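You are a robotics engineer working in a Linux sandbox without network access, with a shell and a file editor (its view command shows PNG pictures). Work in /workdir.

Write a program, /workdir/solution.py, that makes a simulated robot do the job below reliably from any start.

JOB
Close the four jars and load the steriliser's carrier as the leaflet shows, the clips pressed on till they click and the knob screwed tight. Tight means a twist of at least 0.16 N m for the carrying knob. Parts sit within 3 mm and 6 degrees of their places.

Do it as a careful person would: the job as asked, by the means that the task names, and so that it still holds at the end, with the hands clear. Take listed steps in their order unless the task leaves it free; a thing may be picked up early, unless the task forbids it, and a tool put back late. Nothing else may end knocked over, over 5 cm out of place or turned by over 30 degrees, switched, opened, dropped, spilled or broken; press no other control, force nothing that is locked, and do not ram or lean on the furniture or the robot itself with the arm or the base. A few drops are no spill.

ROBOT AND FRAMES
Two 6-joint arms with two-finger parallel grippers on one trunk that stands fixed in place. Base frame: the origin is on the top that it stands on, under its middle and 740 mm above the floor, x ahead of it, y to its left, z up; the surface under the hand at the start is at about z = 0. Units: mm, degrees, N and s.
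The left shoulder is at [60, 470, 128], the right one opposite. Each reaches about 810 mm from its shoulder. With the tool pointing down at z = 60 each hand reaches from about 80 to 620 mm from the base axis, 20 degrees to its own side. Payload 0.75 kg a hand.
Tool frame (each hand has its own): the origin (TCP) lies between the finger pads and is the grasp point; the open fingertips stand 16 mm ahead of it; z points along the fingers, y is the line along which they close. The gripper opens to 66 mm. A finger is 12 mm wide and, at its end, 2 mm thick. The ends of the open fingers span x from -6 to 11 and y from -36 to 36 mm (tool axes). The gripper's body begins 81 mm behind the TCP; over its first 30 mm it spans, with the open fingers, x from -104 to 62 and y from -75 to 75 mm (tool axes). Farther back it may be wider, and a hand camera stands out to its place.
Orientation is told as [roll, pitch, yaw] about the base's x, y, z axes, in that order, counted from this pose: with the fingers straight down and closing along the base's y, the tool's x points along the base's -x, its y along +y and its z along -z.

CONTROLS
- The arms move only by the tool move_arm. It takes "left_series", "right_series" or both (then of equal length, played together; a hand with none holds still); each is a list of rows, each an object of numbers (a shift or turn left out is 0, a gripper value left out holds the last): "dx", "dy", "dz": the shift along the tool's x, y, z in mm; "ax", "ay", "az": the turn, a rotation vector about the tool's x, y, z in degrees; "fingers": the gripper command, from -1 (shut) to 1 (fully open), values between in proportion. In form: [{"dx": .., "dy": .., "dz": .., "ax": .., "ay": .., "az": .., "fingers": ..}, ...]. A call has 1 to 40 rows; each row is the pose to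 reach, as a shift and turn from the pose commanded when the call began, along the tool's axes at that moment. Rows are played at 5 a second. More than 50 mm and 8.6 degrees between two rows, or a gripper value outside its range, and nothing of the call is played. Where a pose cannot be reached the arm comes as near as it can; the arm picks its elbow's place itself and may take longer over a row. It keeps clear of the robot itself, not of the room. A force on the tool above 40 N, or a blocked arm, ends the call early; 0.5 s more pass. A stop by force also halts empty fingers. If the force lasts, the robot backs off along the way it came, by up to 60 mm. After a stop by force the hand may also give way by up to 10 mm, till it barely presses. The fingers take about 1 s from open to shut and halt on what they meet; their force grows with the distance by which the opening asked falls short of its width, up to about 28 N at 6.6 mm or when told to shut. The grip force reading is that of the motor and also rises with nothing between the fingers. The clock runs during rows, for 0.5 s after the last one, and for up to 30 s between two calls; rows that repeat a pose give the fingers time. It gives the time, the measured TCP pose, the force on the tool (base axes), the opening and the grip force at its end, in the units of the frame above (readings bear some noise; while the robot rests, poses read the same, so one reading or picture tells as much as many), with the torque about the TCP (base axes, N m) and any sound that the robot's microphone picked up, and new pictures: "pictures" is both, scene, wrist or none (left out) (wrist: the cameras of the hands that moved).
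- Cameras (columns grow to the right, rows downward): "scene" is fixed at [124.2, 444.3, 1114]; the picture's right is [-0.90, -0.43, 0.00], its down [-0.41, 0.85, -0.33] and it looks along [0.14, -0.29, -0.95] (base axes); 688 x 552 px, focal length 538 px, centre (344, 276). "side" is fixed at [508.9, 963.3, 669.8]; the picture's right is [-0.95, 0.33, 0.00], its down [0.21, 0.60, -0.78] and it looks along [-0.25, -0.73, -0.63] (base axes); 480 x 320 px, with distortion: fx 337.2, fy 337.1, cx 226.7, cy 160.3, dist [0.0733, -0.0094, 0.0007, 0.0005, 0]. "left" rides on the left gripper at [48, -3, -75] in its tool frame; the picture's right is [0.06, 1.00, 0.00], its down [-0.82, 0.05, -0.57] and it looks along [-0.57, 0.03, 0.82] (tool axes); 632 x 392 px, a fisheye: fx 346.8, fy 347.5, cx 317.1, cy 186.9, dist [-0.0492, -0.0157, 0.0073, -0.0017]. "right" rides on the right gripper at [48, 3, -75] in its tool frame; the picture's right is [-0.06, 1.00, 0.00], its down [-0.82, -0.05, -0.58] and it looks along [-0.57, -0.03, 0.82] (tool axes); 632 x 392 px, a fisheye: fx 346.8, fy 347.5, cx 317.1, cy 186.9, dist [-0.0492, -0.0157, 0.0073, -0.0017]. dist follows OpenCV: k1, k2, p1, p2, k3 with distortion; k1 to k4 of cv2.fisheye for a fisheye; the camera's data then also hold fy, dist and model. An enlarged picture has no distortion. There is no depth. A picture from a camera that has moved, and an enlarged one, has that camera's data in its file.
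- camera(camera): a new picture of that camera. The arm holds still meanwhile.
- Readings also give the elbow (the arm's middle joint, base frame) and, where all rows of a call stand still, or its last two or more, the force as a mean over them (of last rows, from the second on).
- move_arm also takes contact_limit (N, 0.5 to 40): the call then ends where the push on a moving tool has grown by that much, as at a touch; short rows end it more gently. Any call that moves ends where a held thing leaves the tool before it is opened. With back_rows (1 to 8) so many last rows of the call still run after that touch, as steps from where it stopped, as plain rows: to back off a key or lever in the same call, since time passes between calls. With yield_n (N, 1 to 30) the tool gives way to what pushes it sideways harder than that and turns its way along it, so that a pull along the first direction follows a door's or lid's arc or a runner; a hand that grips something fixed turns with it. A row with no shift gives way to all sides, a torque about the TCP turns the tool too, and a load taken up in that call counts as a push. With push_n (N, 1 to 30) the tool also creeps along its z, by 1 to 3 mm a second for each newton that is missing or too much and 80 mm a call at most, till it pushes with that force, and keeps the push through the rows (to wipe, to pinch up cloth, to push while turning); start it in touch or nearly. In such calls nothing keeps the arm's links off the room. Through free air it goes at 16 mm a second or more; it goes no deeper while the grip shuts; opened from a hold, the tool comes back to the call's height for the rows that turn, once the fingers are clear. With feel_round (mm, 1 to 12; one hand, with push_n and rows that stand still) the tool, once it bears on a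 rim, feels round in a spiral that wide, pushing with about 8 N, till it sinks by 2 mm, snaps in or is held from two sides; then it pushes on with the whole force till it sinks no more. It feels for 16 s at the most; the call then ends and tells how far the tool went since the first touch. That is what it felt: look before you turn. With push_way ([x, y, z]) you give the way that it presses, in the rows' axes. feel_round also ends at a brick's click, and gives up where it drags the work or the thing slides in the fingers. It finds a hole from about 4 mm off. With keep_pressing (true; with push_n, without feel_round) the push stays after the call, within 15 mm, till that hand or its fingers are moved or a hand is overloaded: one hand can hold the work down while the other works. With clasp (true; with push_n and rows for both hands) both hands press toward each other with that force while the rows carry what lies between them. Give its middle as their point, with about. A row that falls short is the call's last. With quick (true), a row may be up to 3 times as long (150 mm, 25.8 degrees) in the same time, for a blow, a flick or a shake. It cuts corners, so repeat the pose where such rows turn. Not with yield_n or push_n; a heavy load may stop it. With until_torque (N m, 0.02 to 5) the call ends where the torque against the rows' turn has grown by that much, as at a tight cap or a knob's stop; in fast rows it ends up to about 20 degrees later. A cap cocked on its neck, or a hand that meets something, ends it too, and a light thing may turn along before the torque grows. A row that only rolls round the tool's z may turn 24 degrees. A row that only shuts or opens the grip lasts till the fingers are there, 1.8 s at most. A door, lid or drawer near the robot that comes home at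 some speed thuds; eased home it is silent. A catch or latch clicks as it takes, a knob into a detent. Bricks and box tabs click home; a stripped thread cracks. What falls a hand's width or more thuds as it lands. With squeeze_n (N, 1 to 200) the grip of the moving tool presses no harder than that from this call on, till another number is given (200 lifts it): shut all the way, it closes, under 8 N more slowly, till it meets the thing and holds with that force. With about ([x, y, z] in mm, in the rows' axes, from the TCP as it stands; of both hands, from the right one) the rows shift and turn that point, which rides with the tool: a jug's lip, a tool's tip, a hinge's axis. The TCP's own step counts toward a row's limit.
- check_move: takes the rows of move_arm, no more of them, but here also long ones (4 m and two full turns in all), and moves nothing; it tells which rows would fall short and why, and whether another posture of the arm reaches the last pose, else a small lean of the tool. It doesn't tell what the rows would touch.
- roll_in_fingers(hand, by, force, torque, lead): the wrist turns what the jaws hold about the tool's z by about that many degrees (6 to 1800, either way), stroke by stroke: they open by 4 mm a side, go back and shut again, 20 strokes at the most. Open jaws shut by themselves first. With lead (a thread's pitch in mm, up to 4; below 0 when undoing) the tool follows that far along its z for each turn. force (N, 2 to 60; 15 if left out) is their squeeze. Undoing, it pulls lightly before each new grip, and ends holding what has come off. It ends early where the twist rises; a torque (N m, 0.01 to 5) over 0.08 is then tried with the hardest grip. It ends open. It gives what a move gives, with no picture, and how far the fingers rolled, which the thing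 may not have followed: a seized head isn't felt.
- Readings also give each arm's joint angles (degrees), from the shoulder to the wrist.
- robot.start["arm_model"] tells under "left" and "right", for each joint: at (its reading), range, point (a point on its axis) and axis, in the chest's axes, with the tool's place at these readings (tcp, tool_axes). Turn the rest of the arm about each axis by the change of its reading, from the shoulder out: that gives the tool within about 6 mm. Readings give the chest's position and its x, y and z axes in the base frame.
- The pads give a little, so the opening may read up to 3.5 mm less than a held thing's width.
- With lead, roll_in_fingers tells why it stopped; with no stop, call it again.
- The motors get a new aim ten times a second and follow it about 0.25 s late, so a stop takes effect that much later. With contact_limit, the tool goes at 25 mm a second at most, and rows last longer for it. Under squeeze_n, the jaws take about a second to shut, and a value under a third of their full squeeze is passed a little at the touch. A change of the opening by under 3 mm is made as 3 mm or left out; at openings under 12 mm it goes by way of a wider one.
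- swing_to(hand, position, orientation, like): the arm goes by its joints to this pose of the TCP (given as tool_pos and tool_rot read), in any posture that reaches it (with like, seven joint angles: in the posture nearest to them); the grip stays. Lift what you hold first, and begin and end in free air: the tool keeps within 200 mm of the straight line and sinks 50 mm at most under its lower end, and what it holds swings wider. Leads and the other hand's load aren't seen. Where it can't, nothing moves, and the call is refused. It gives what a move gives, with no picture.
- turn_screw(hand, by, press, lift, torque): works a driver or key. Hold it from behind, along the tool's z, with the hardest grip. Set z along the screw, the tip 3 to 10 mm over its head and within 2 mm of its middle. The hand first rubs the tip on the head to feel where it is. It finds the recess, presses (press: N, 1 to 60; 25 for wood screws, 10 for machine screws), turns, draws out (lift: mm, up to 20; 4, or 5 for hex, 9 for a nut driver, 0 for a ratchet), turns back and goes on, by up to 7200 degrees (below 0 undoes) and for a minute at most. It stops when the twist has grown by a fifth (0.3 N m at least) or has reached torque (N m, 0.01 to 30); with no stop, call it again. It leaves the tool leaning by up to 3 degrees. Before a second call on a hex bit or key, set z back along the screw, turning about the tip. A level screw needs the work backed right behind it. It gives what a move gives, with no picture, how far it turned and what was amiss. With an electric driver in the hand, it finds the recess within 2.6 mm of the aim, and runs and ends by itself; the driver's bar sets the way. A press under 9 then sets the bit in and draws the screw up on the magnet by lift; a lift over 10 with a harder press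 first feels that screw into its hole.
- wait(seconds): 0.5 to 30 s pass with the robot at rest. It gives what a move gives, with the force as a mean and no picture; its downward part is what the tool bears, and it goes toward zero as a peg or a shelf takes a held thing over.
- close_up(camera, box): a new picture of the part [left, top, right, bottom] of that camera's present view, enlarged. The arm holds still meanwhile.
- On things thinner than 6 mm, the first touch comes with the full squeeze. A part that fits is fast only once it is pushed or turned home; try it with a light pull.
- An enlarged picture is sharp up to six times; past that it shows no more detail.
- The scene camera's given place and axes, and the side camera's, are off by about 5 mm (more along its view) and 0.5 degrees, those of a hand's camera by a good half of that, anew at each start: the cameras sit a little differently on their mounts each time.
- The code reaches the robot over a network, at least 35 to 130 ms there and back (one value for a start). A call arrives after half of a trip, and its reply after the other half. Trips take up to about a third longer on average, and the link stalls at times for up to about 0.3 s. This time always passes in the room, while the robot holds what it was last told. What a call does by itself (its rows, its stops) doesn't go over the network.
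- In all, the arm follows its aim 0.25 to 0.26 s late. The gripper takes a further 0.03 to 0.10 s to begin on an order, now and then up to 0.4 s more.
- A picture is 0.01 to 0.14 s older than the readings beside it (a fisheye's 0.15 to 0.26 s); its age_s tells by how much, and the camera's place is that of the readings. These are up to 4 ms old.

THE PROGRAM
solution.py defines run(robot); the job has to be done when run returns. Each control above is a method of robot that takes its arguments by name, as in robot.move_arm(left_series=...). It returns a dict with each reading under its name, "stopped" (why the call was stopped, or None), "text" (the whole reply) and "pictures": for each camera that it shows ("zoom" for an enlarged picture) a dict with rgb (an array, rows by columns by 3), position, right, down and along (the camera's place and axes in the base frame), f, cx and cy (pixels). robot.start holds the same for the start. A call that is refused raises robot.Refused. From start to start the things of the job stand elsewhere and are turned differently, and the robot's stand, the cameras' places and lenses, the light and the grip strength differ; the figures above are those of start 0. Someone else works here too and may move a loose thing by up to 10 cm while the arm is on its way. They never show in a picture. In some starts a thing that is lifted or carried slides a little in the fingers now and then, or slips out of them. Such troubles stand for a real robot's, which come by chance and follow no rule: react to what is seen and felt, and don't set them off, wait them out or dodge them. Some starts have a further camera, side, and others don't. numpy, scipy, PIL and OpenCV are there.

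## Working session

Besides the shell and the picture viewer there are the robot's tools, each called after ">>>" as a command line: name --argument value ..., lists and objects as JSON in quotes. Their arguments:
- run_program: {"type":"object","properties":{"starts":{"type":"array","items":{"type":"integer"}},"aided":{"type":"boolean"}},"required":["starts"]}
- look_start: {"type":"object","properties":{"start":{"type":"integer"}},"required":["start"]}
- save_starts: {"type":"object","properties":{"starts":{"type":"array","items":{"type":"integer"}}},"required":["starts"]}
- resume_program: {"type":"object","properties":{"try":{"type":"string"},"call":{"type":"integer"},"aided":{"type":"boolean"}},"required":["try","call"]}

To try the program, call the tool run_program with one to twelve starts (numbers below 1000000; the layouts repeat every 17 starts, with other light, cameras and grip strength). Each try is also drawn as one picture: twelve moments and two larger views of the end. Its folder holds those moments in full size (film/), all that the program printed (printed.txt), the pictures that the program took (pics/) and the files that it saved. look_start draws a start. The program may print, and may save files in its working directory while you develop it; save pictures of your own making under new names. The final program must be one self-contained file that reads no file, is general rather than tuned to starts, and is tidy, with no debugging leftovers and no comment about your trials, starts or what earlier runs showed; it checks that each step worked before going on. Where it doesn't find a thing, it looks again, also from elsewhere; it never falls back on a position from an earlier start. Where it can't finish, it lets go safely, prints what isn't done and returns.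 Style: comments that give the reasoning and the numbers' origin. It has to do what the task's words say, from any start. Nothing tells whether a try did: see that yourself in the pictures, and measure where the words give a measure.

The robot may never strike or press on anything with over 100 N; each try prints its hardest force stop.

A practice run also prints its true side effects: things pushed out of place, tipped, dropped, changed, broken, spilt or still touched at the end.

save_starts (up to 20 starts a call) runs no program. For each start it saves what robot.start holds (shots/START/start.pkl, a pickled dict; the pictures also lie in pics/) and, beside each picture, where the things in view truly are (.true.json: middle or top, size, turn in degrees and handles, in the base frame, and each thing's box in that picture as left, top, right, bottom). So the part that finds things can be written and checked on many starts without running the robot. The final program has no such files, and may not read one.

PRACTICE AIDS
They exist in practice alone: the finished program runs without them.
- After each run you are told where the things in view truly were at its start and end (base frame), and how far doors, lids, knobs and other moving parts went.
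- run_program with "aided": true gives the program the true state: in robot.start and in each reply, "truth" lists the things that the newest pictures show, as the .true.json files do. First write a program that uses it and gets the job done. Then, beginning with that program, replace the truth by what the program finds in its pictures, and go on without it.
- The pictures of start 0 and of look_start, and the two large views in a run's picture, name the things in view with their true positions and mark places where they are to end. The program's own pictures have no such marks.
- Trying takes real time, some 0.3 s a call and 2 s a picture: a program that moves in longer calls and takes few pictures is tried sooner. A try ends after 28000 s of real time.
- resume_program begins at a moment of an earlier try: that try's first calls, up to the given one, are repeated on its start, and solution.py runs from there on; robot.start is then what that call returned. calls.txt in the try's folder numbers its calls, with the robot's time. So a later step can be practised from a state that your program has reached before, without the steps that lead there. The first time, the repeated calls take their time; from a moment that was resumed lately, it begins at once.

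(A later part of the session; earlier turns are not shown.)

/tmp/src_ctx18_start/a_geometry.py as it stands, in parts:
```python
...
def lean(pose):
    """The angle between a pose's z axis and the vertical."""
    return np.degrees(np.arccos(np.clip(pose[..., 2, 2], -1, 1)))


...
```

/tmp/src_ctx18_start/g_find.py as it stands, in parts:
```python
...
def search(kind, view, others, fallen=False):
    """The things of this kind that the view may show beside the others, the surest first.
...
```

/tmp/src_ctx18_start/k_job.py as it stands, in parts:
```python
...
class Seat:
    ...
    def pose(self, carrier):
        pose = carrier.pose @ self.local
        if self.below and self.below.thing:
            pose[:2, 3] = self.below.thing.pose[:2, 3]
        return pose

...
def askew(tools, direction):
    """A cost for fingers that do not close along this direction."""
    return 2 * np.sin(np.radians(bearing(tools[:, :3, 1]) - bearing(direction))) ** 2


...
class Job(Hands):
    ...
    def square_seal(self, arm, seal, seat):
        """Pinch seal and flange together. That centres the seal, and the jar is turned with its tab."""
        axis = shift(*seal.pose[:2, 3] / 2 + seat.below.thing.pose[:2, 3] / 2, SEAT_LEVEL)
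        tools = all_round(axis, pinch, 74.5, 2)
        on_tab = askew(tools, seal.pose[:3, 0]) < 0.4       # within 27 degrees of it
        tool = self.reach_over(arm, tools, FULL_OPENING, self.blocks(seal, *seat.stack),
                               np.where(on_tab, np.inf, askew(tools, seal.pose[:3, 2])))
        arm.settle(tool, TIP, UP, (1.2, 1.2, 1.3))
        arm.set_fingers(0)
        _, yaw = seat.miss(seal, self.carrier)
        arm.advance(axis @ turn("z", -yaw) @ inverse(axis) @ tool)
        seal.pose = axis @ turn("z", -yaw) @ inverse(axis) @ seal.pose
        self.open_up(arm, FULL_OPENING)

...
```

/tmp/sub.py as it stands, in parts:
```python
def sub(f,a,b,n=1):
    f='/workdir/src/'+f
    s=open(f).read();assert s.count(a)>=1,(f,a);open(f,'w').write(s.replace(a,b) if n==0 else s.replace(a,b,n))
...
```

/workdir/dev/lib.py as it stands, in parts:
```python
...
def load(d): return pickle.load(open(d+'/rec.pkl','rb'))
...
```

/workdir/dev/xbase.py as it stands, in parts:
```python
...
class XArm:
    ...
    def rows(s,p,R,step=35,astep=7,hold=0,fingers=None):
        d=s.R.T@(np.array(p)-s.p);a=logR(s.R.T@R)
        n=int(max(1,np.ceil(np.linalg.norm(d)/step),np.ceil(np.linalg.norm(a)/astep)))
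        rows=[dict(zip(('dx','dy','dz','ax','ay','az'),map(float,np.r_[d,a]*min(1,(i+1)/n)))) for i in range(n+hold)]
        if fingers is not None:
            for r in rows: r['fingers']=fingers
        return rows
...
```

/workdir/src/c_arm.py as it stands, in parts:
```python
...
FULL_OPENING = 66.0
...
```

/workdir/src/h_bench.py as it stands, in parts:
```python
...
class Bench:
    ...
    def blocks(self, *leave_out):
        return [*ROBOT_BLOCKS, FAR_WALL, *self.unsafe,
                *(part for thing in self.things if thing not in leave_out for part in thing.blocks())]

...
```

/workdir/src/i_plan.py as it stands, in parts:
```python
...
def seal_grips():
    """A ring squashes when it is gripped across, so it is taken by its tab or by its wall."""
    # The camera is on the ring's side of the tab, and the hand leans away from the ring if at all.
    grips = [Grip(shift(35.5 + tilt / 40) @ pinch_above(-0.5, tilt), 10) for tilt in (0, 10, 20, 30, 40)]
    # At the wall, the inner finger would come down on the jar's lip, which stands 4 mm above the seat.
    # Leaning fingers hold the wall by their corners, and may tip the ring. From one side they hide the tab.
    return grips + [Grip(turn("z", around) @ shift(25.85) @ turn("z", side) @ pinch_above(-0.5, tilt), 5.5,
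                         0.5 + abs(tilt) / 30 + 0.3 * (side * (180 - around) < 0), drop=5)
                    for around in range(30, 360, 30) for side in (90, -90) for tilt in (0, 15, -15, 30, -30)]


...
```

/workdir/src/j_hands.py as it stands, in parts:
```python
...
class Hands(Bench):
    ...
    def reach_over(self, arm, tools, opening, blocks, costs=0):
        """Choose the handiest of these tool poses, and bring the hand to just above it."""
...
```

```bash
cd /workdir && cat > /tmp/t40.py <<'E'
import glob,re,numpy as np
n=0;sq_y=0;sq_l=0;rows=[]
for f in sorted(glob.glob('runs/04[2-7]_start*/out.txt')):
    L=open(f).read().splitlines()
    last_plan=None
    for i,l in enumerate(L):
        m=re.search(r"plan \[\('(\w+)', (\d+), (-?\d+)",l)
        if m: last_plan=int(m.group(2))
        m=re.search(r'LET GO seal \[(.*?)\] (\S+) (\S+)',l)
        if m:
            off=np.array(m.group(1).split(),float);yaw=float(m.group(2));le=float(m.group(3))
            nxt=[x for x in L[i+1:i+40] if 'PRESSED' in x or 'TROUBLE' in x or 'PLACED' in x]
            rows.append((f[5:17],last_plan,np.hypot(*off[:2]),off[2],yaw,le,'TROUBLE' in nxt[0] if nxt else None,nxt[0][:70] if nxt else ''))
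print(len(rows))
for wall in (False,True):
    R=[r for r in rows if (r[1]>=5)==wall]
    y=np.array([abs(r[4]) for r in R]);le=np.array([r[5] for r in R])
    print('wall',wall,len(R),'yaw>2.5',(y>2.5).sum(),'yaw>3.2',(y>3.2).sum(),'lean>2.2',(le>2.2).sum(),'either',((y>2.5)|(le>2.2)).sum(),'trouble',sum(bool(r[6]) for r in R))
for r in rows:
    if r[6]: print(r)
E
python3 /tmp/t40.py; grep -h "seal is not where" runs/04[2-7]_start*/out.txt | cut -c1-120 | awk '{print $1,$(NF-0)}' | wc -l; grep -c "seal is not where" runs/04[2-7]_start*/out.txt | grep -v ":0"
```

```text
96
wall False 49 yaw>2.5 0 yaw>3.2 0 lean>2.2 2 either 2 trouble 0
wall True 47 yaw>2.5 8 yaw>3.2 4 lean>2.2 10 either 17 trouble 1
('047_start301', 16, np.float64(0.5748912940721924), np.float64(0.76), -2.766060750095221, 0.33864840759696674, True, '[550] TROUBLE the seal is not where it was [\'  File "solution.py", lin')
7
runs/046_start283/out.txt:1
runs/046_start285/out.txt:1
runs/046_start293/out.txt:2
runs/047_start301/out.txt:3
```

```bash
cd /workdir && python3 - <<'E'
exec(open('dev/lib.py').read())
st,calls,S=load('runs/047_start301')
for i in list(range(294,304))+list(range(539,546)):
    n,k,r=calls[i]
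    if not isinstance(r,dict) or 'right_tool_pos' not in r: print(i+1,n);continue
    j=[(t['centre'],t.get('turn'),t.get('tilt')) for t in r.get('truth') or [] if 'seal' in t['name'] and 270<t['centre'][0]<420 and t['centre'][1]>-100]
    print(i+1,n,r['t'],r['right_tool_pos'],r['right_tool_rot'],r['right_wrist_force'],r['right_grip_width'],r['right_finger_force'],r.get('heard'),j)
E
for s in 046_start283 046_start285 046_start293; do grep -B6 "seal is not where" runs/$s/out.txt | cut -c1-150; done
```

```text
295 move_arm 497.6 [383.9, -32.5, 116.4] [2.1, 2.6, -13.6] [11.1, 13.3, 2.9] 4.6 33.3 None [([299.0, -4.0, 92.0], None, 0), ([386.0, -7.0, 101.0], None, 1)]
296 wait 498.6 [383.8, -32.6, 116.4] [2.1, 2.5, -13.6] [10.6, 13.3, 2.6] 4.6 32.9 None [([299.0, -4.0, 92.0], None, 0), ([386.0, -7.0, 101.0], None, 1)]
297 close_up
298 swing_to 499.8 [381.6, -29.4, 125.2] [2.5, 1.9, -13.5] [0.2, 0.1, -5.4] 4.6 33.2 None [([299.0, -4.0, 92.0], None, 0), ([384.0, -4.0, 110.0], None, 1)]
299 swing_to 500.6 [383.5, -31.2, 113.9] [2.5, 2.9, -13.6] [2.3, 2.0, 4.2] 4.6 33.2 None [([299.0, -4.0, 92.0], None, 0), ([386.0, -5.0, 99.0], None, 0)]
300 swing_to 501.4 [383.3, -31.4, 111.1] [2.4, 3.0, -13.6] [2.5, 2.9, 4.0] 4.6 33.2 None [([299.0, -4.0, 92.0], None, 0), ([386.0, -5.0, 96.0], None, 1)]
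301 move_arm 503.1 [385.2, -33.7, 109.9] [2.2, 3.0, -13.8] [-5.3, -9.8, 1.8] 18.2 0.1 None [([299.0, -4.0, 92.0], None, 0), ([373.0, -12.0, 91.0], None, 32)]
302 move_arm 505.3 [385.4, -33.3, 137.6] [2.3, 2.9, -13.5] [-10.8, -14.8, -5.0] 18.6 0.1 None [([299.0, -4.0, 92.0], None, 0), ([357.0, -64.0, 24.0], None, 136)]
303 move_arm 507.4 [362.3, -59.6, 222.9] [2.8, 2.3, -13.1] [5.2, 7.2, -1.3] 18.6 0.1 None [([299.0, -4.0, 92.0], None, 0), ([357.0, -67.0, 22.0], None, 141)]
304 wait 508.4 [362.2, -59.6, 223.3] [2.8, 2.3, -13.0] [4.6, 6.3, -1.4] 18.6 0.0 None [([299.0, -4.0, 92.0], None, 0), ([357.0, -67.0, 22.0], None, 141)]
540 swing_to 979.7 [285.2, 86.6, 97.6] [-2.1, 18.6, -164.8] [-0.4, 5.3, 3.9] 65.9 0.1 None [([299.0, -4.0, 92.0], None, 0), ([357.0, -67.0, 22.0], None, 141), ([384.0, -5.0, 92.0], None, 0), ([294.0, 91.0, 97.0], None, 14)]
541 move_arm 981.0 [284.7, 86.3, 95.6] [-2.2, 18.3, -164.8] [-4.7, -12.7, -0.2] 54.9 33.5 None [([299.0, -4.0, 92.0], None, 0), ([357.0, -67.0, 22.0], None, 141), ([384.0, -5.0, 92.0], None, 0)]
542 swing_to 981.9 [284.7, 85.4, 95.7] [-2.1, 18.4, -162.4] [7.5, 23.2, 1.6] 54.9 33.4 None [([299.0, -4.0, 92.0], None, 0), ([357.0, -67.0, 22.0], None, 141), ([384.0, -5.0, 92.0], None, 0)]
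543 move_arm 983.2 [286.3, 84.9, 98.0] [-2.3, 18.5, -162.0] [6.1, 21.6, 2.2] 65.9 0.0 None [([299.0, -4.0, 92.0], None, 0), ([357.0, -67.0, 22.0], None, 141), ([384.0, -5.0, 92.0], None, 0)]
544 move_arm 985.6 [278.0, 83.0, 125.2] [-2.5, 18.6, -161.8] [0.7, 0.4, -6.3] 65.9 0.0 thud, thud, thud [([299.0, -4.0, 92.0], None, 0), ([357.0, -67.0, 22.0], None, 141), ([384.0, -5.0, 92.0], None, 0)]
545 move_arm 989.9 [262.3, 74.1, 128.1] [-6.6, -11.2, 101.9] [3.7, 10.2, -0.7] 65.9 0.1 None [([299.0, -4.0, 92.0], None, 0), ([357.0, -67.0, 22.0], None, 141), ([384.0, -5.0, 92.0], None, 0)]
546 move_arm 993.6 [247.7, 70.5, 104.4] [18.0, 1.5, 15.0] [-1.9, -1.6, 2.2] 65.9 0.1 None [([299.0, -4.0, 92.0], None, 0), ([357.0, -67.0, 22.0], None, 141), ([384.0, -5.0, 92.0], None, 0)]
[433]   in 0 [-0.31  0.83  0.7 ]
[434] gripped 5.0 33.3 skew [0. 0.]
[435]   lift [-0.29 -0.2  -0.04]
[437]   scores 0.97 0.97 
[437] in hand seal [ 0.2   0.23 -0.3   0.46 -0.04 -0.1 ] score 0.97 seen 0.63 open 5.0 slide [-0.27  0.28  0.66  0.46  0.09 -0.1 ]
[440] TROUBLE the right arm was stopped: stopped in row 12 (right hand): the held thing left the tool; the commanded pose is now the measured one ['  
[442] TROUBLE the seal is not where it was ['  File "solution.py", line 2728, in recover', '    ~~~~~~~~~~~~~~~~~^^', '    raise Lost(load.thing)']
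[404]   settle [ 0.27 -0.11  1.46]
[405]   down -1.5 [0.98 0.42 1.26] [0.1, 0.7, 9.4] None None
[407] plan [('left', 0, 0, [336.0, 97.0])] 1.31
[416] measure seal moved [ 1.24  0.49 -0.1   0.57  0.43  0.78] score 0.97 seen 0.97
[419]   settle [-0.15 -0.28 -0.08]
[421] measure seal moved [ 0.49  0.39 -0.01  0.   -0.    0.03] score 0.00 seen 0.68
[421] TROUBLE the seal is not where it was ['  File "solution.py", line 2463, in fetch', '    ~~~~~~~~~^^^^^^^^^^^^^^^^^^^^^^^^', '    raise Lost(thin
[349]   in 0 [0.04 0.18 1.08]
[350] gripped 4.6 32.6 skew [0. 0.]
[351]   lift [-2.19 -0.84 -1.51]
[353]   scores 0.97 0.97 
[353] in hand seal [-0.63  0.17 -0.47  0.32 -0.2  -0.9 ] score 0.97 seen 0.61 open 4.6 slide [-0.17  0.19  0.66  0.32 -0.2  -0.9 ]
[355] TROUBLE the right arm was stopped: stopped in row 17 (right hand): the held thing left the tool; the commanded pose is now the measured one ['  
[357] TROUBLE the seal is not where it was ['  File "solution.py", line 2728, in recover', '    ~~~~~~~~~~~~~~~~~^^', '    raise Lost(load.thing)']
--
[427]   in 0 [ 0.65 -1.18  0.68]
[428] gripped 5.2 0.2 skew [0. 0.]
[430]   lift [-0.47 -0.31 -0.39]
[432]   scores 0.28 0.97 WIDE !
[432] in hand seal [-3.   -0.17 13.12 -0.72 -0.78 -2.2 ] score 0.97 seen 0.62 open 5.2 slide [-2.93 -0.33 14.07 -0.72 -0.68 -2.2 ]
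[432] TROUBLE the seal hangs askew ['  File "solution.py", line 2219, in raise_load', '    ~~~~~~~~~~^^^^^^^^^^', '    raise Trouble(f"the {self.thing
[433] TROUBLE the seal is not where it was ['  File "solution.py", line 2728, in recover', '    ~~~~~~~~~~~~~~~~~^^', '    raise Lost(load.thing)']
```

```bash
cd /workdir && python3 - <<'E'
exec(open('dev/lib.py').read())
st,calls,S=load('runs/047_start301')
print(calls[300][0],calls[300][1])
E
cp solution.py /tmp/solution_keep.py
cat > solution.py <<'E'
def run(robot):
    def seal(r): return [(t['centre'],t.get('tilt')) for t in r.get('truth') or [] if 'seal' in t['name'] and 330<t['centre'][0]<420 and t['centre'][1]>-100]
    print(seal(robot.start))
    r=robot.move_arm(right_series=[dict(fingers=2*18.5/66-1)]*3,squeeze_n=200)
    print(r['t'],r['right_tool_pos'],r['right_grip_width'],seal(r))
    r=robot.wait(seconds=0.5)
    print(r['t'],r['right_tool_pos'],r['right_grip_width'],seal(r))
E
ls runs | tail -3; ls runs/047_start301 | grep -v "^v0\|snap" | head
```

```text
move_arm {'right_series': [{'dx': 5.684341886080802e-14, 'dy': 0.0, 'dz': 0.0, 'ax': -1.3383746814598736e-16, 'ay': 2.64037625032226e-16, 'az': 1.0144473319187036e-15, 'fingers': -0.43939393939393945}, {'dx': 5.684341886080802e-14, 'dy': 0.0, 'dz': 0.0, 'ax': -1.3383746814598736e-16, 'ay': 2.64037625032226e-16, 'az': 1.0144473319187036e-15, 'fingers': -0.43939393939393945}, {'dx': 5.684341886080802e-14, 'dy': 0.0, 'dz': 0.0, 'ax': -1.3383746814598736e-16, 'ay': 2.64037625032226e-16, 'az': 1.0144473319187036e-15, 'fingers': -0.43939393939393945}], 'squeeze_n': 200}
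047_start303
047_start304
047_start305
calls.txt
film
film.png
out.txt
pics
printed.txt
rec.pkl
solution.py
views.pkl
```

>>> resume_program --try "047_start301" --call 300 --aided true

```text
start 301: the program ran to its end; ended at 504 s after 2 calls; force stops 0; side effects: carrier jar is still touched; carrier seal is still touched; picture: runs/048_start301/film.png
truly, at the start (base frame, mm): jar carrier middle [343.0, 39.0, 74.0], turned -1.0 degrees; cherry jar middle [442.0, 546.0, 41.0], turned 7.0 degrees; rubber seal middle [280.0, -140.0, 18.0], turned -179.0 degrees; glass lid middle [543.0, -72.0, 9.0], turned -2.0 degrees; bean jar middle [461.0, 317.0, 41.0], turned -91.0 degrees; rubber seal middle [281.0, -223.0, 18.0], turned -179.0 degrees; glass lid middle [120.0, 300.0, 9.0], turned 149.0 degrees; mirabelle jar middle [536.0, 223.0, 41.0], turned -59.0 degrees; rubber seal middle [283.0, -307.0, 18.0], turned -179.0 degrees; glass lid middle [403.0, 220.0, 9.0], turned 28.0 degrees; damson jar middle [322.0, 330.0, 41.0], turned 22.0 degrees; rubber seal middle [284.0, -391.0, 18.0], turned -179.0 degrees; glass lid middle [267.0, 499.0, 9.0], turned -9.0 degrees; preserving thermometer middle [533.0, -165.0, 98.0], turned -88.0 degrees; spring clip middle [615.0, 8.0, 7.0], turned 164.0 degrees; spring clip middle [113.0, -121.0, 7.0], turned -75.0 degrees
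truly, at the end (base frame, mm): jar carrier middle [343.0, 39.0, 74.0], turned -1.0 degrees; cherry jar middle [297.0, 86.0, 53.0], turned -62.0 degrees; rubber seal middle [299.0, -4.0, 92.0], turned 44.0 degrees; glass lid middle [543.0, -72.0, 9.0], turned -2.0 degrees; bean jar middle [391.0, 84.0, 53.0], turned 179.0 degrees; rubber seal middle [373.0, -13.0, 90.0], turned 161.0 degrees; glass lid middle [120.0, 300.0, 9.0], turned 149.0 degrees; mirabelle jar middle [295.0, -8.0, 53.0], turned -137.0 degrees; rubber seal middle [283.0, -306.0, 18.0], turned -179.0 degrees; glass lid middle [403.0, 220.0, 9.0], turned 28.0 degrees; damson jar middle [390.0, -5.0, 54.0], turned 35.0 degrees; rubber seal middle [284.0, -390.0, 18.0], turned -179.0 degrees; glass lid middle [267.0, 499.0, 9.0], turned -9.0 degrees; preserving thermometer middle [533.0, -165.0, 98.0], turned -88.0 degrees; spring clip middle [615.0, 8.0, 7.0], turned 164.0 degrees; spring clip middle [113.0, -121.0, 7.0], turned -75.0 degrees
[([386.0, -5.0, 96.0], 1)]
503.1 [385.2, -33.5, 109.8] 18.2 [([373.0, -12.0, 91.0], 32)]
504.2 [385.2, -33.5, 109.8] 18.2 [([373.0, -13.0, 90.0], 34)]
```

```bash
cd /workdir && cat > solution.py <<'E'
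import cv2
def run(robot):
    def seal(r): return [(t['name'][:6],t['centre'],t.get('tilt')) for t in r.get('truth') or [] if ('seal' in t['name'] or 'dams' in t['name']) and 330<t['centre'][0]<420 and t['centre'][1]>-100]
    print(seal(robot.start))
    for w in (8,12,18.5):
        r=robot.move_arm(right_series=[dict(fingers=2*w/66-1)]*3,squeeze_n=200,pictures='wrist')
        print(r['t'],r['right_tool_pos'],r['right_grip_width'],seal(r))
        cv2.imwrite('w%d.png'%w,r['pictures']['right']['rgb'][...,::-1])
E
ls runs/048_start301/film
```

```text
00_0s.png
01_27s.png
02_56s.png
03_79s.png
04_114s.png
05_135s.png
06_169s.png
07_228s.png
08_285s.png
09_352s.png
10_414s.png
11_504s.png
```

>>> resume_program --try "047_start301" --call 300 --aided true

```text
start 301: the program ran to its end; ended at 505 s after 3 calls; force stops 0; side effects: carrier jar is still touched; picture: runs/049_start301/film.png
truly, at the start (base frame, mm): jar carrier middle [343.0, 39.0, 74.0], turned -1.0 degrees; cherry jar middle [442.0, 546.0, 41.0], turned 7.0 degrees; rubber seal middle [280.0, -140.0, 18.0], turned -179.0 degrees; glass lid middle [543.0, -72.0, 9.0], turned -2.0 degrees; bean jar middle [461.0, 317.0, 41.0], turned -91.0 degrees; rubber seal middle [281.0, -223.0, 18.0], turned -179.0 degrees; glass lid middle [120.0, 300.0, 9.0], turned 149.0 degrees; mirabelle jar middle [536.0, 223.0, 41.0], turned -59.0 degrees; rubber seal middle [283.0, -307.0, 18.0], turned -179.0 degrees; glass lid middle [403.0, 220.0, 9.0], turned 28.0 degrees; damson jar middle [322.0, 330.0, 41.0], turned 22.0 degrees; rubber seal middle [284.0, -391.0, 18.0], turned -179.0 degrees; glass lid middle [267.0, 499.0, 9.0], turned -9.0 degrees; preserving thermometer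 middle [533.0, -165.0, 98.0], turned -88.0 degrees; spring clip middle [615.0, 8.0, 7.0], turned 164.0 degrees; spring clip middle [113.0, -121.0, 7.0], turned -75.0 degrees
truly, at the end (base frame, mm): jar carrier middle [343.0, 39.0, 74.0], turned -1.0 degrees; cherry jar middle [297.0, 86.0, 53.0], turned -62.0 degrees; rubber seal middle [299.0, -4.0, 92.0], turned 44.0 degrees; glass lid middle [543.0, -72.0, 9.0], turned -2.0 degrees; bean jar middle [391.0, 84.0, 53.0], turned 179.0 degrees; rubber seal middle [384.0, -3.0, 95.0], turned 145.0 degrees; glass lid middle [120.0, 300.0, 9.0], turned 149.0 degrees; mirabelle jar middle [295.0, -8.0, 53.0], turned -137.0 degrees; rubber seal middle [283.0, -306.0, 18.0], turned -179.0 degrees; glass lid middle [403.0, 220.0, 9.0], turned 28.0 degrees; damson jar middle [390.0, -5.0, 54.0], turned 37.0 degrees; rubber seal middle [284.0, -390.0, 18.0], turned -179.0 degrees; glass lid middle [267.0, 499.0, 9.0], turned -9.0 degrees; preserving thermometer middle [533.0, -165.0, 98.0], turned -88.0 degrees; spring clip middle [615.0, 8.0, 7.0], turned 164.0 degrees; spring clip middle [113.0, -121.0, 7.0], turned -75.0 degrees
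[('rubber', [386.0, -5.0, 96.0], 1), ('damson', [389.0, -9.0, 53.0], 0)]
502.5 [383.4, -31.6, 109.7] 7.2 [('rubber', [381.0, -6.0, 97.0], 13), ('damson', [389.0, -7.0, 53.0], 0)]
503.9 [384.5, -32.1, 109.2] 12.2 [('rubber', [383.0, -4.0, 94.0], 3), ('damson', [390.0, -6.0, 53.0], 2)]
505.3 [385.2, -33.2, 109.7] 17.5 [('rubber', [384.0, -3.0, 95.0], 2), ('damson', [390.0, -5.0, 54.0], 4)]
```

```bash
cd /workdir && cp -r src /tmp/src_ctx19_start && python3 - <<'E'
exec(open('dev/sub.py').read())
sub('i_plan.py',"drop=5)","drop=6.5)")
sub('i_plan.py',"""    # At the wall, the inner finger would come down on the jar's lip, which stands 4 mm above the seat.
""","""    # At the wall, the inner finger has to clear the jar's lip, 4 mm above the seat, as the hand sags by 2.
""")
sub('k_job.py',"""        on_tab = askew(tools, seal.pose[:3, 0]) < 0.4       # within 27 degrees of it
        tool = self.reach_over(arm, tools, FULL_OPENING, self.blocks(seal, *seat.stack),
                               np.where(on_tab, np.inf, askew(tools, seal.pose[:3, 2])))
""","""        # A finger that came down on the tab would lever the ring off, so they keep over 40 degrees from it.
        from_tab = askew(tools, seal.pose[:3, 0])
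        costs = min(lean(seal.pose) / 2, 1) * askew(tools, seal.pose[:3, 2]) - from_tab / 4
        tool = self.reach_over(arm, tools, FULL_OPENING, self.blocks(seal, *seat.stack),
                               np.where(from_tab < 0.85, np.inf, costs))
""")
E
grep -n "drop" src/*.py | cut -c1-160; for s in 300 303 305; do grep -E "TROUBLE" runs/047_start$s/out.txt | cut -c1-170; done; grep -c TROUBLE runs/047_start*/out.txt
```

```text
src/e_edges.py:116:    slope = np.sqrt(np.maximum(slope ** 2 - (2 * lengthwise) ** 2, 0))     # drops edges over 27 degrees askew
src/i_plan.py:13:    drop the last millimetres. A light, thin part may be met askew, by any of the angles in skews:
src/i_plan.py:17:    def __init__(self, pose, width, cost=0.0, seats=True, plumb=False, drop=0.0, skews=(0,)):
src/i_plan.py:19:        self.seats, self.plumb, self.drop, self.skews = seats, plumb, drop, grid(skews, [0])
src/i_plan.py:58:                         0.5 + abs(tilt) / 30 + 0.3 * (side * (180 - around) < 0), drop=6.5)
src/j_hands.py:380:        drop = apply(self.load.pose, self.load.thing.kind.points)[:, 2].min() + 3
src/j_hands.py:381:        arm.follow(arm.line(shift(0, 0, -drop) @ arm.tool()), pace=5, learn=False, contact_limit=8)
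src/k_job.py:5:# The knob drops 3.5 mm over its stud before the thread begins; it sinks by 1.25 mm a turn.
src/k_job.py:161:            elif self.lower(tool, mouth, load.grip.drop or -1.5) < max(0.6 * mouth, load.grip.drop + 4.5):
src/k_job.py:185:            drop = max(seat.miss(thing, self.carrier)[0][2] - 3, 0)     # what was let go above its seat has fallen in
src/k_job.py:186:            thing.pose = shift(0, 0, -drop) @ thing.pose
[255] TROUBLE the seal lies otherwise than was planned for ['  File "solution.py", line 2475, in fetch', '    ~~~~~~~~~^^^^^^^^^^^^^^^^^^^^^^^^', '    raise Trouble(f"the
[669] TROUBLE the clip is not where it was ['  File "solution.py", line 2186, in look_at', '           ~~~~~~~~~~~~^^^^^^^^^^^^^^^^^^^^^^^^^^^^^', '    raise Lost(thing)'
[109] TROUBLE the left arm was stopped: stopped in row 4 (left hand): the held thing left the tool; the commanded pose is now the measured one ['  File "solution.py", lin
[111] TROUBLE the cherry jar is not where it was ['  File "solution.py", line 2740, in recover', '    ~~~~~~~~~~~~~~~~~^^', '    raise Lost(load.thing)']
[161] TROUBLE the mirabelle jar is not where it was ['  File "solution.py", line 2186, in look_at', '           ~~~~~~~~~~~~^^^^^^^^^^^^^^^^^^^^^^^^^^^^^', '    raise Los
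[222] TROUBLE the left arm was stopped: stopped in row 6 (left hand): the held thing left the tool; the commanded pose is now the measured one ['  File "solution.py", lin
[224] TROUBLE the damson jar is not where it was ['  File "solution.py", line 2740, in recover', '    ~~~~~~~~~~~~~~~~~^^', '    raise Lost(load.thing)']
[843] TROUBLE the clip sits askew ['  File "solution.py", line 2556, in mount', '    ~~~~~~~~~~~~~~~^^^^^^^^^^^^^^^^^^^^^^^^', '    raise Trouble("the clip sits askew")']
[912] TROUBLE the clip hangs askew ['  File "solution.py", line 2293, in carry', '    ~~~~~~~~~~^^', '    raise Trouble(f"the {self.thing.kind.name} hangs askew")']
runs/047_start294/out.txt:1
runs/047_start295/out.txt:0
runs/047_start296/out.txt:1
runs/047_start297/out.txt:1
runs/047_start298/out.txt:1
runs/047_start299/out.txt:0
runs/047_start300/out.txt:1
runs/047_start301/out.txt:3
runs/047_start302/out.txt:0
runs/047_start303/out.txt:1
runs/047_start304/out.txt:0
runs/047_start305/out.txt:7
```

```bash
cd /workdir && cat mk.sh; cat dev/cur.py; grep -n "DEV" src/*.py | grep -v "^[^:]*:[0-9]*:\s*\(log\|snap\|if .*log\|self.cur\)" | cut -c1-200; python3 -c "import pyflakes" ; python3 -c "import pycodestyle"; head -30 src/a_geometry.py
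```

```text
#!/bin/bash
cd /workdir; cat src/[a-z]_*.py dev/cur.py "$@" dev/rec.py > solution.py; python3 -c "import ast;ast.parse(open('solution.py').read())"
RESUME=[]
src/g_find.py:212:            thing.cue, thing.score, thing.seen = clearness, fit.score, fit.seen  # DEV
src/h_bench.py:224:        SAVE.setdefault('overviews',[]).append(pack(self.without_robot(view.at(self.scene.pose))))  # DEV
src/h_bench.py:309:            SAVE.setdefault('looks',[]).append(pack(view))  # DEV
src/h_bench.py:359:            SAVE.setdefault('finds',[]).append((kind.name,pack(view),[(t.kind.name,t.pose) for t in self.things]))  # DEV
"""Close four preserving jars and load the steriliser's carrier.

Units are mm, degrees and N. A pose is a 4 x 4 matrix; most helpers also take stacks of poses.
The world frame is the robot's base frame, with z = 0 on the table.
"""
import contextlib
import copy
import functools
import itertools

import cv2
import numpy as np
from scipy import ndimage, optimize
from scipy.spatial.transform import Rotation


class Trouble(Exception):
    """A step did not go as planned; the caller looks again and retries."""


class Hopeless(Exception):
    """Trying again would not help."""


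class Lost(Trouble):
    """A thing is not where it was thought to be."""

    def __init__(self, thing, how="is not where it was"):
        super().__init__(f"the {thing.kind.name} {how}")
        self.thing = thingTraceback (most recent call last):
  File "<string>", line 1, in <module>
    import pyflakes
ModuleNotFoundError: No module named 'pyflakes'
Traceback (most recent call last):
  File "<string>", line 1, in <module>
    import pycodestyle
ModuleNotFoundError: No module named 'pycodestyle'
```

```bash
cd /workdir && cat > final.py <<'E'
"""Build the final solution.py: src/ without the DEV lines; then some static checks."""
import glob,re,ast,builtins,collections,sys
text=''
for f in sorted(glob.glob('src/[a-z]_*.py')):
    part=''.join(l for l in open(f) if not l.rstrip().endswith('# DEV'))
    text+=('\n\n' if text else '')+part.strip('\n')+'\n'
out=sys.argv[1] if len(sys.argv)>1 else 'solution.py'
open(out,'w').write(text)
tree=ast.parse(text)
print(out,len(text.splitlines()),'lines; longest',max(map(len,text.splitlines())),'; over 120:',sum(len(l)>120 for l in text.splitlines()))
defined=collections.Counter();used=collections.Counter()
for n in ast.walk(tree):
    if isinstance(n,(ast.FunctionDef,ast.ClassDef)): defined[n.name]+=1
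    elif isinstance(n,ast.Name): (used if isinstance(n.ctx,ast.Load) else defined)[n.id]+=1
    elif isinstance(n,ast.Attribute): (used if isinstance(n.ctx,ast.Load) else defined)['.'+n.attr]+=1
    elif isinstance(n,ast.arg): defined[n.arg]+=1
    elif isinstance(n,ast.alias): defined[(n.asname or n.name).split('.')[0]]+=1
    elif isinstance(n,ast.ExceptHandler) and n.name: defined[n.name]+=1
print('undefined:',[k for k in used if k[0]!='.' and k not in defined and not hasattr(builtins,k)])
print('unused:',[k for k in defined if k.lstrip('.') not in used and '.'+k.lstrip('.') not in used and not k.startswith('_') and k!='run'])
for fn in [n for n in ast.walk(tree) if isinstance(n,ast.FunctionDef)]:
    st={n.id for n in ast.walk(fn) if isinstance(n,ast.Name) and isinstance(n.ctx,ast.Store)}|{a.arg for a in fn.args.args}
    ld={n.id for n in ast.walk(fn) if isinstance(n,ast.Name) and isinstance(n.ctx,ast.Load)}
    if st-ld-{'_','self'}: print('  local unused in',fn.name,st-ld-{'_','self'})
print('suspicious:',re.findall(r'(?i)\b(?:DEV|truth|open\(|pickle|debug|trial|start \d+|TODO)\b',text))
E
python3 final.py /tmp/final_try.py; ./mk.sh
```

```text
/tmp/final_try.py 2783 lines; longest 127 ; over 120: 15
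undefined: []
unused: ['on_level', 'GLASS']
suspicious: []
```

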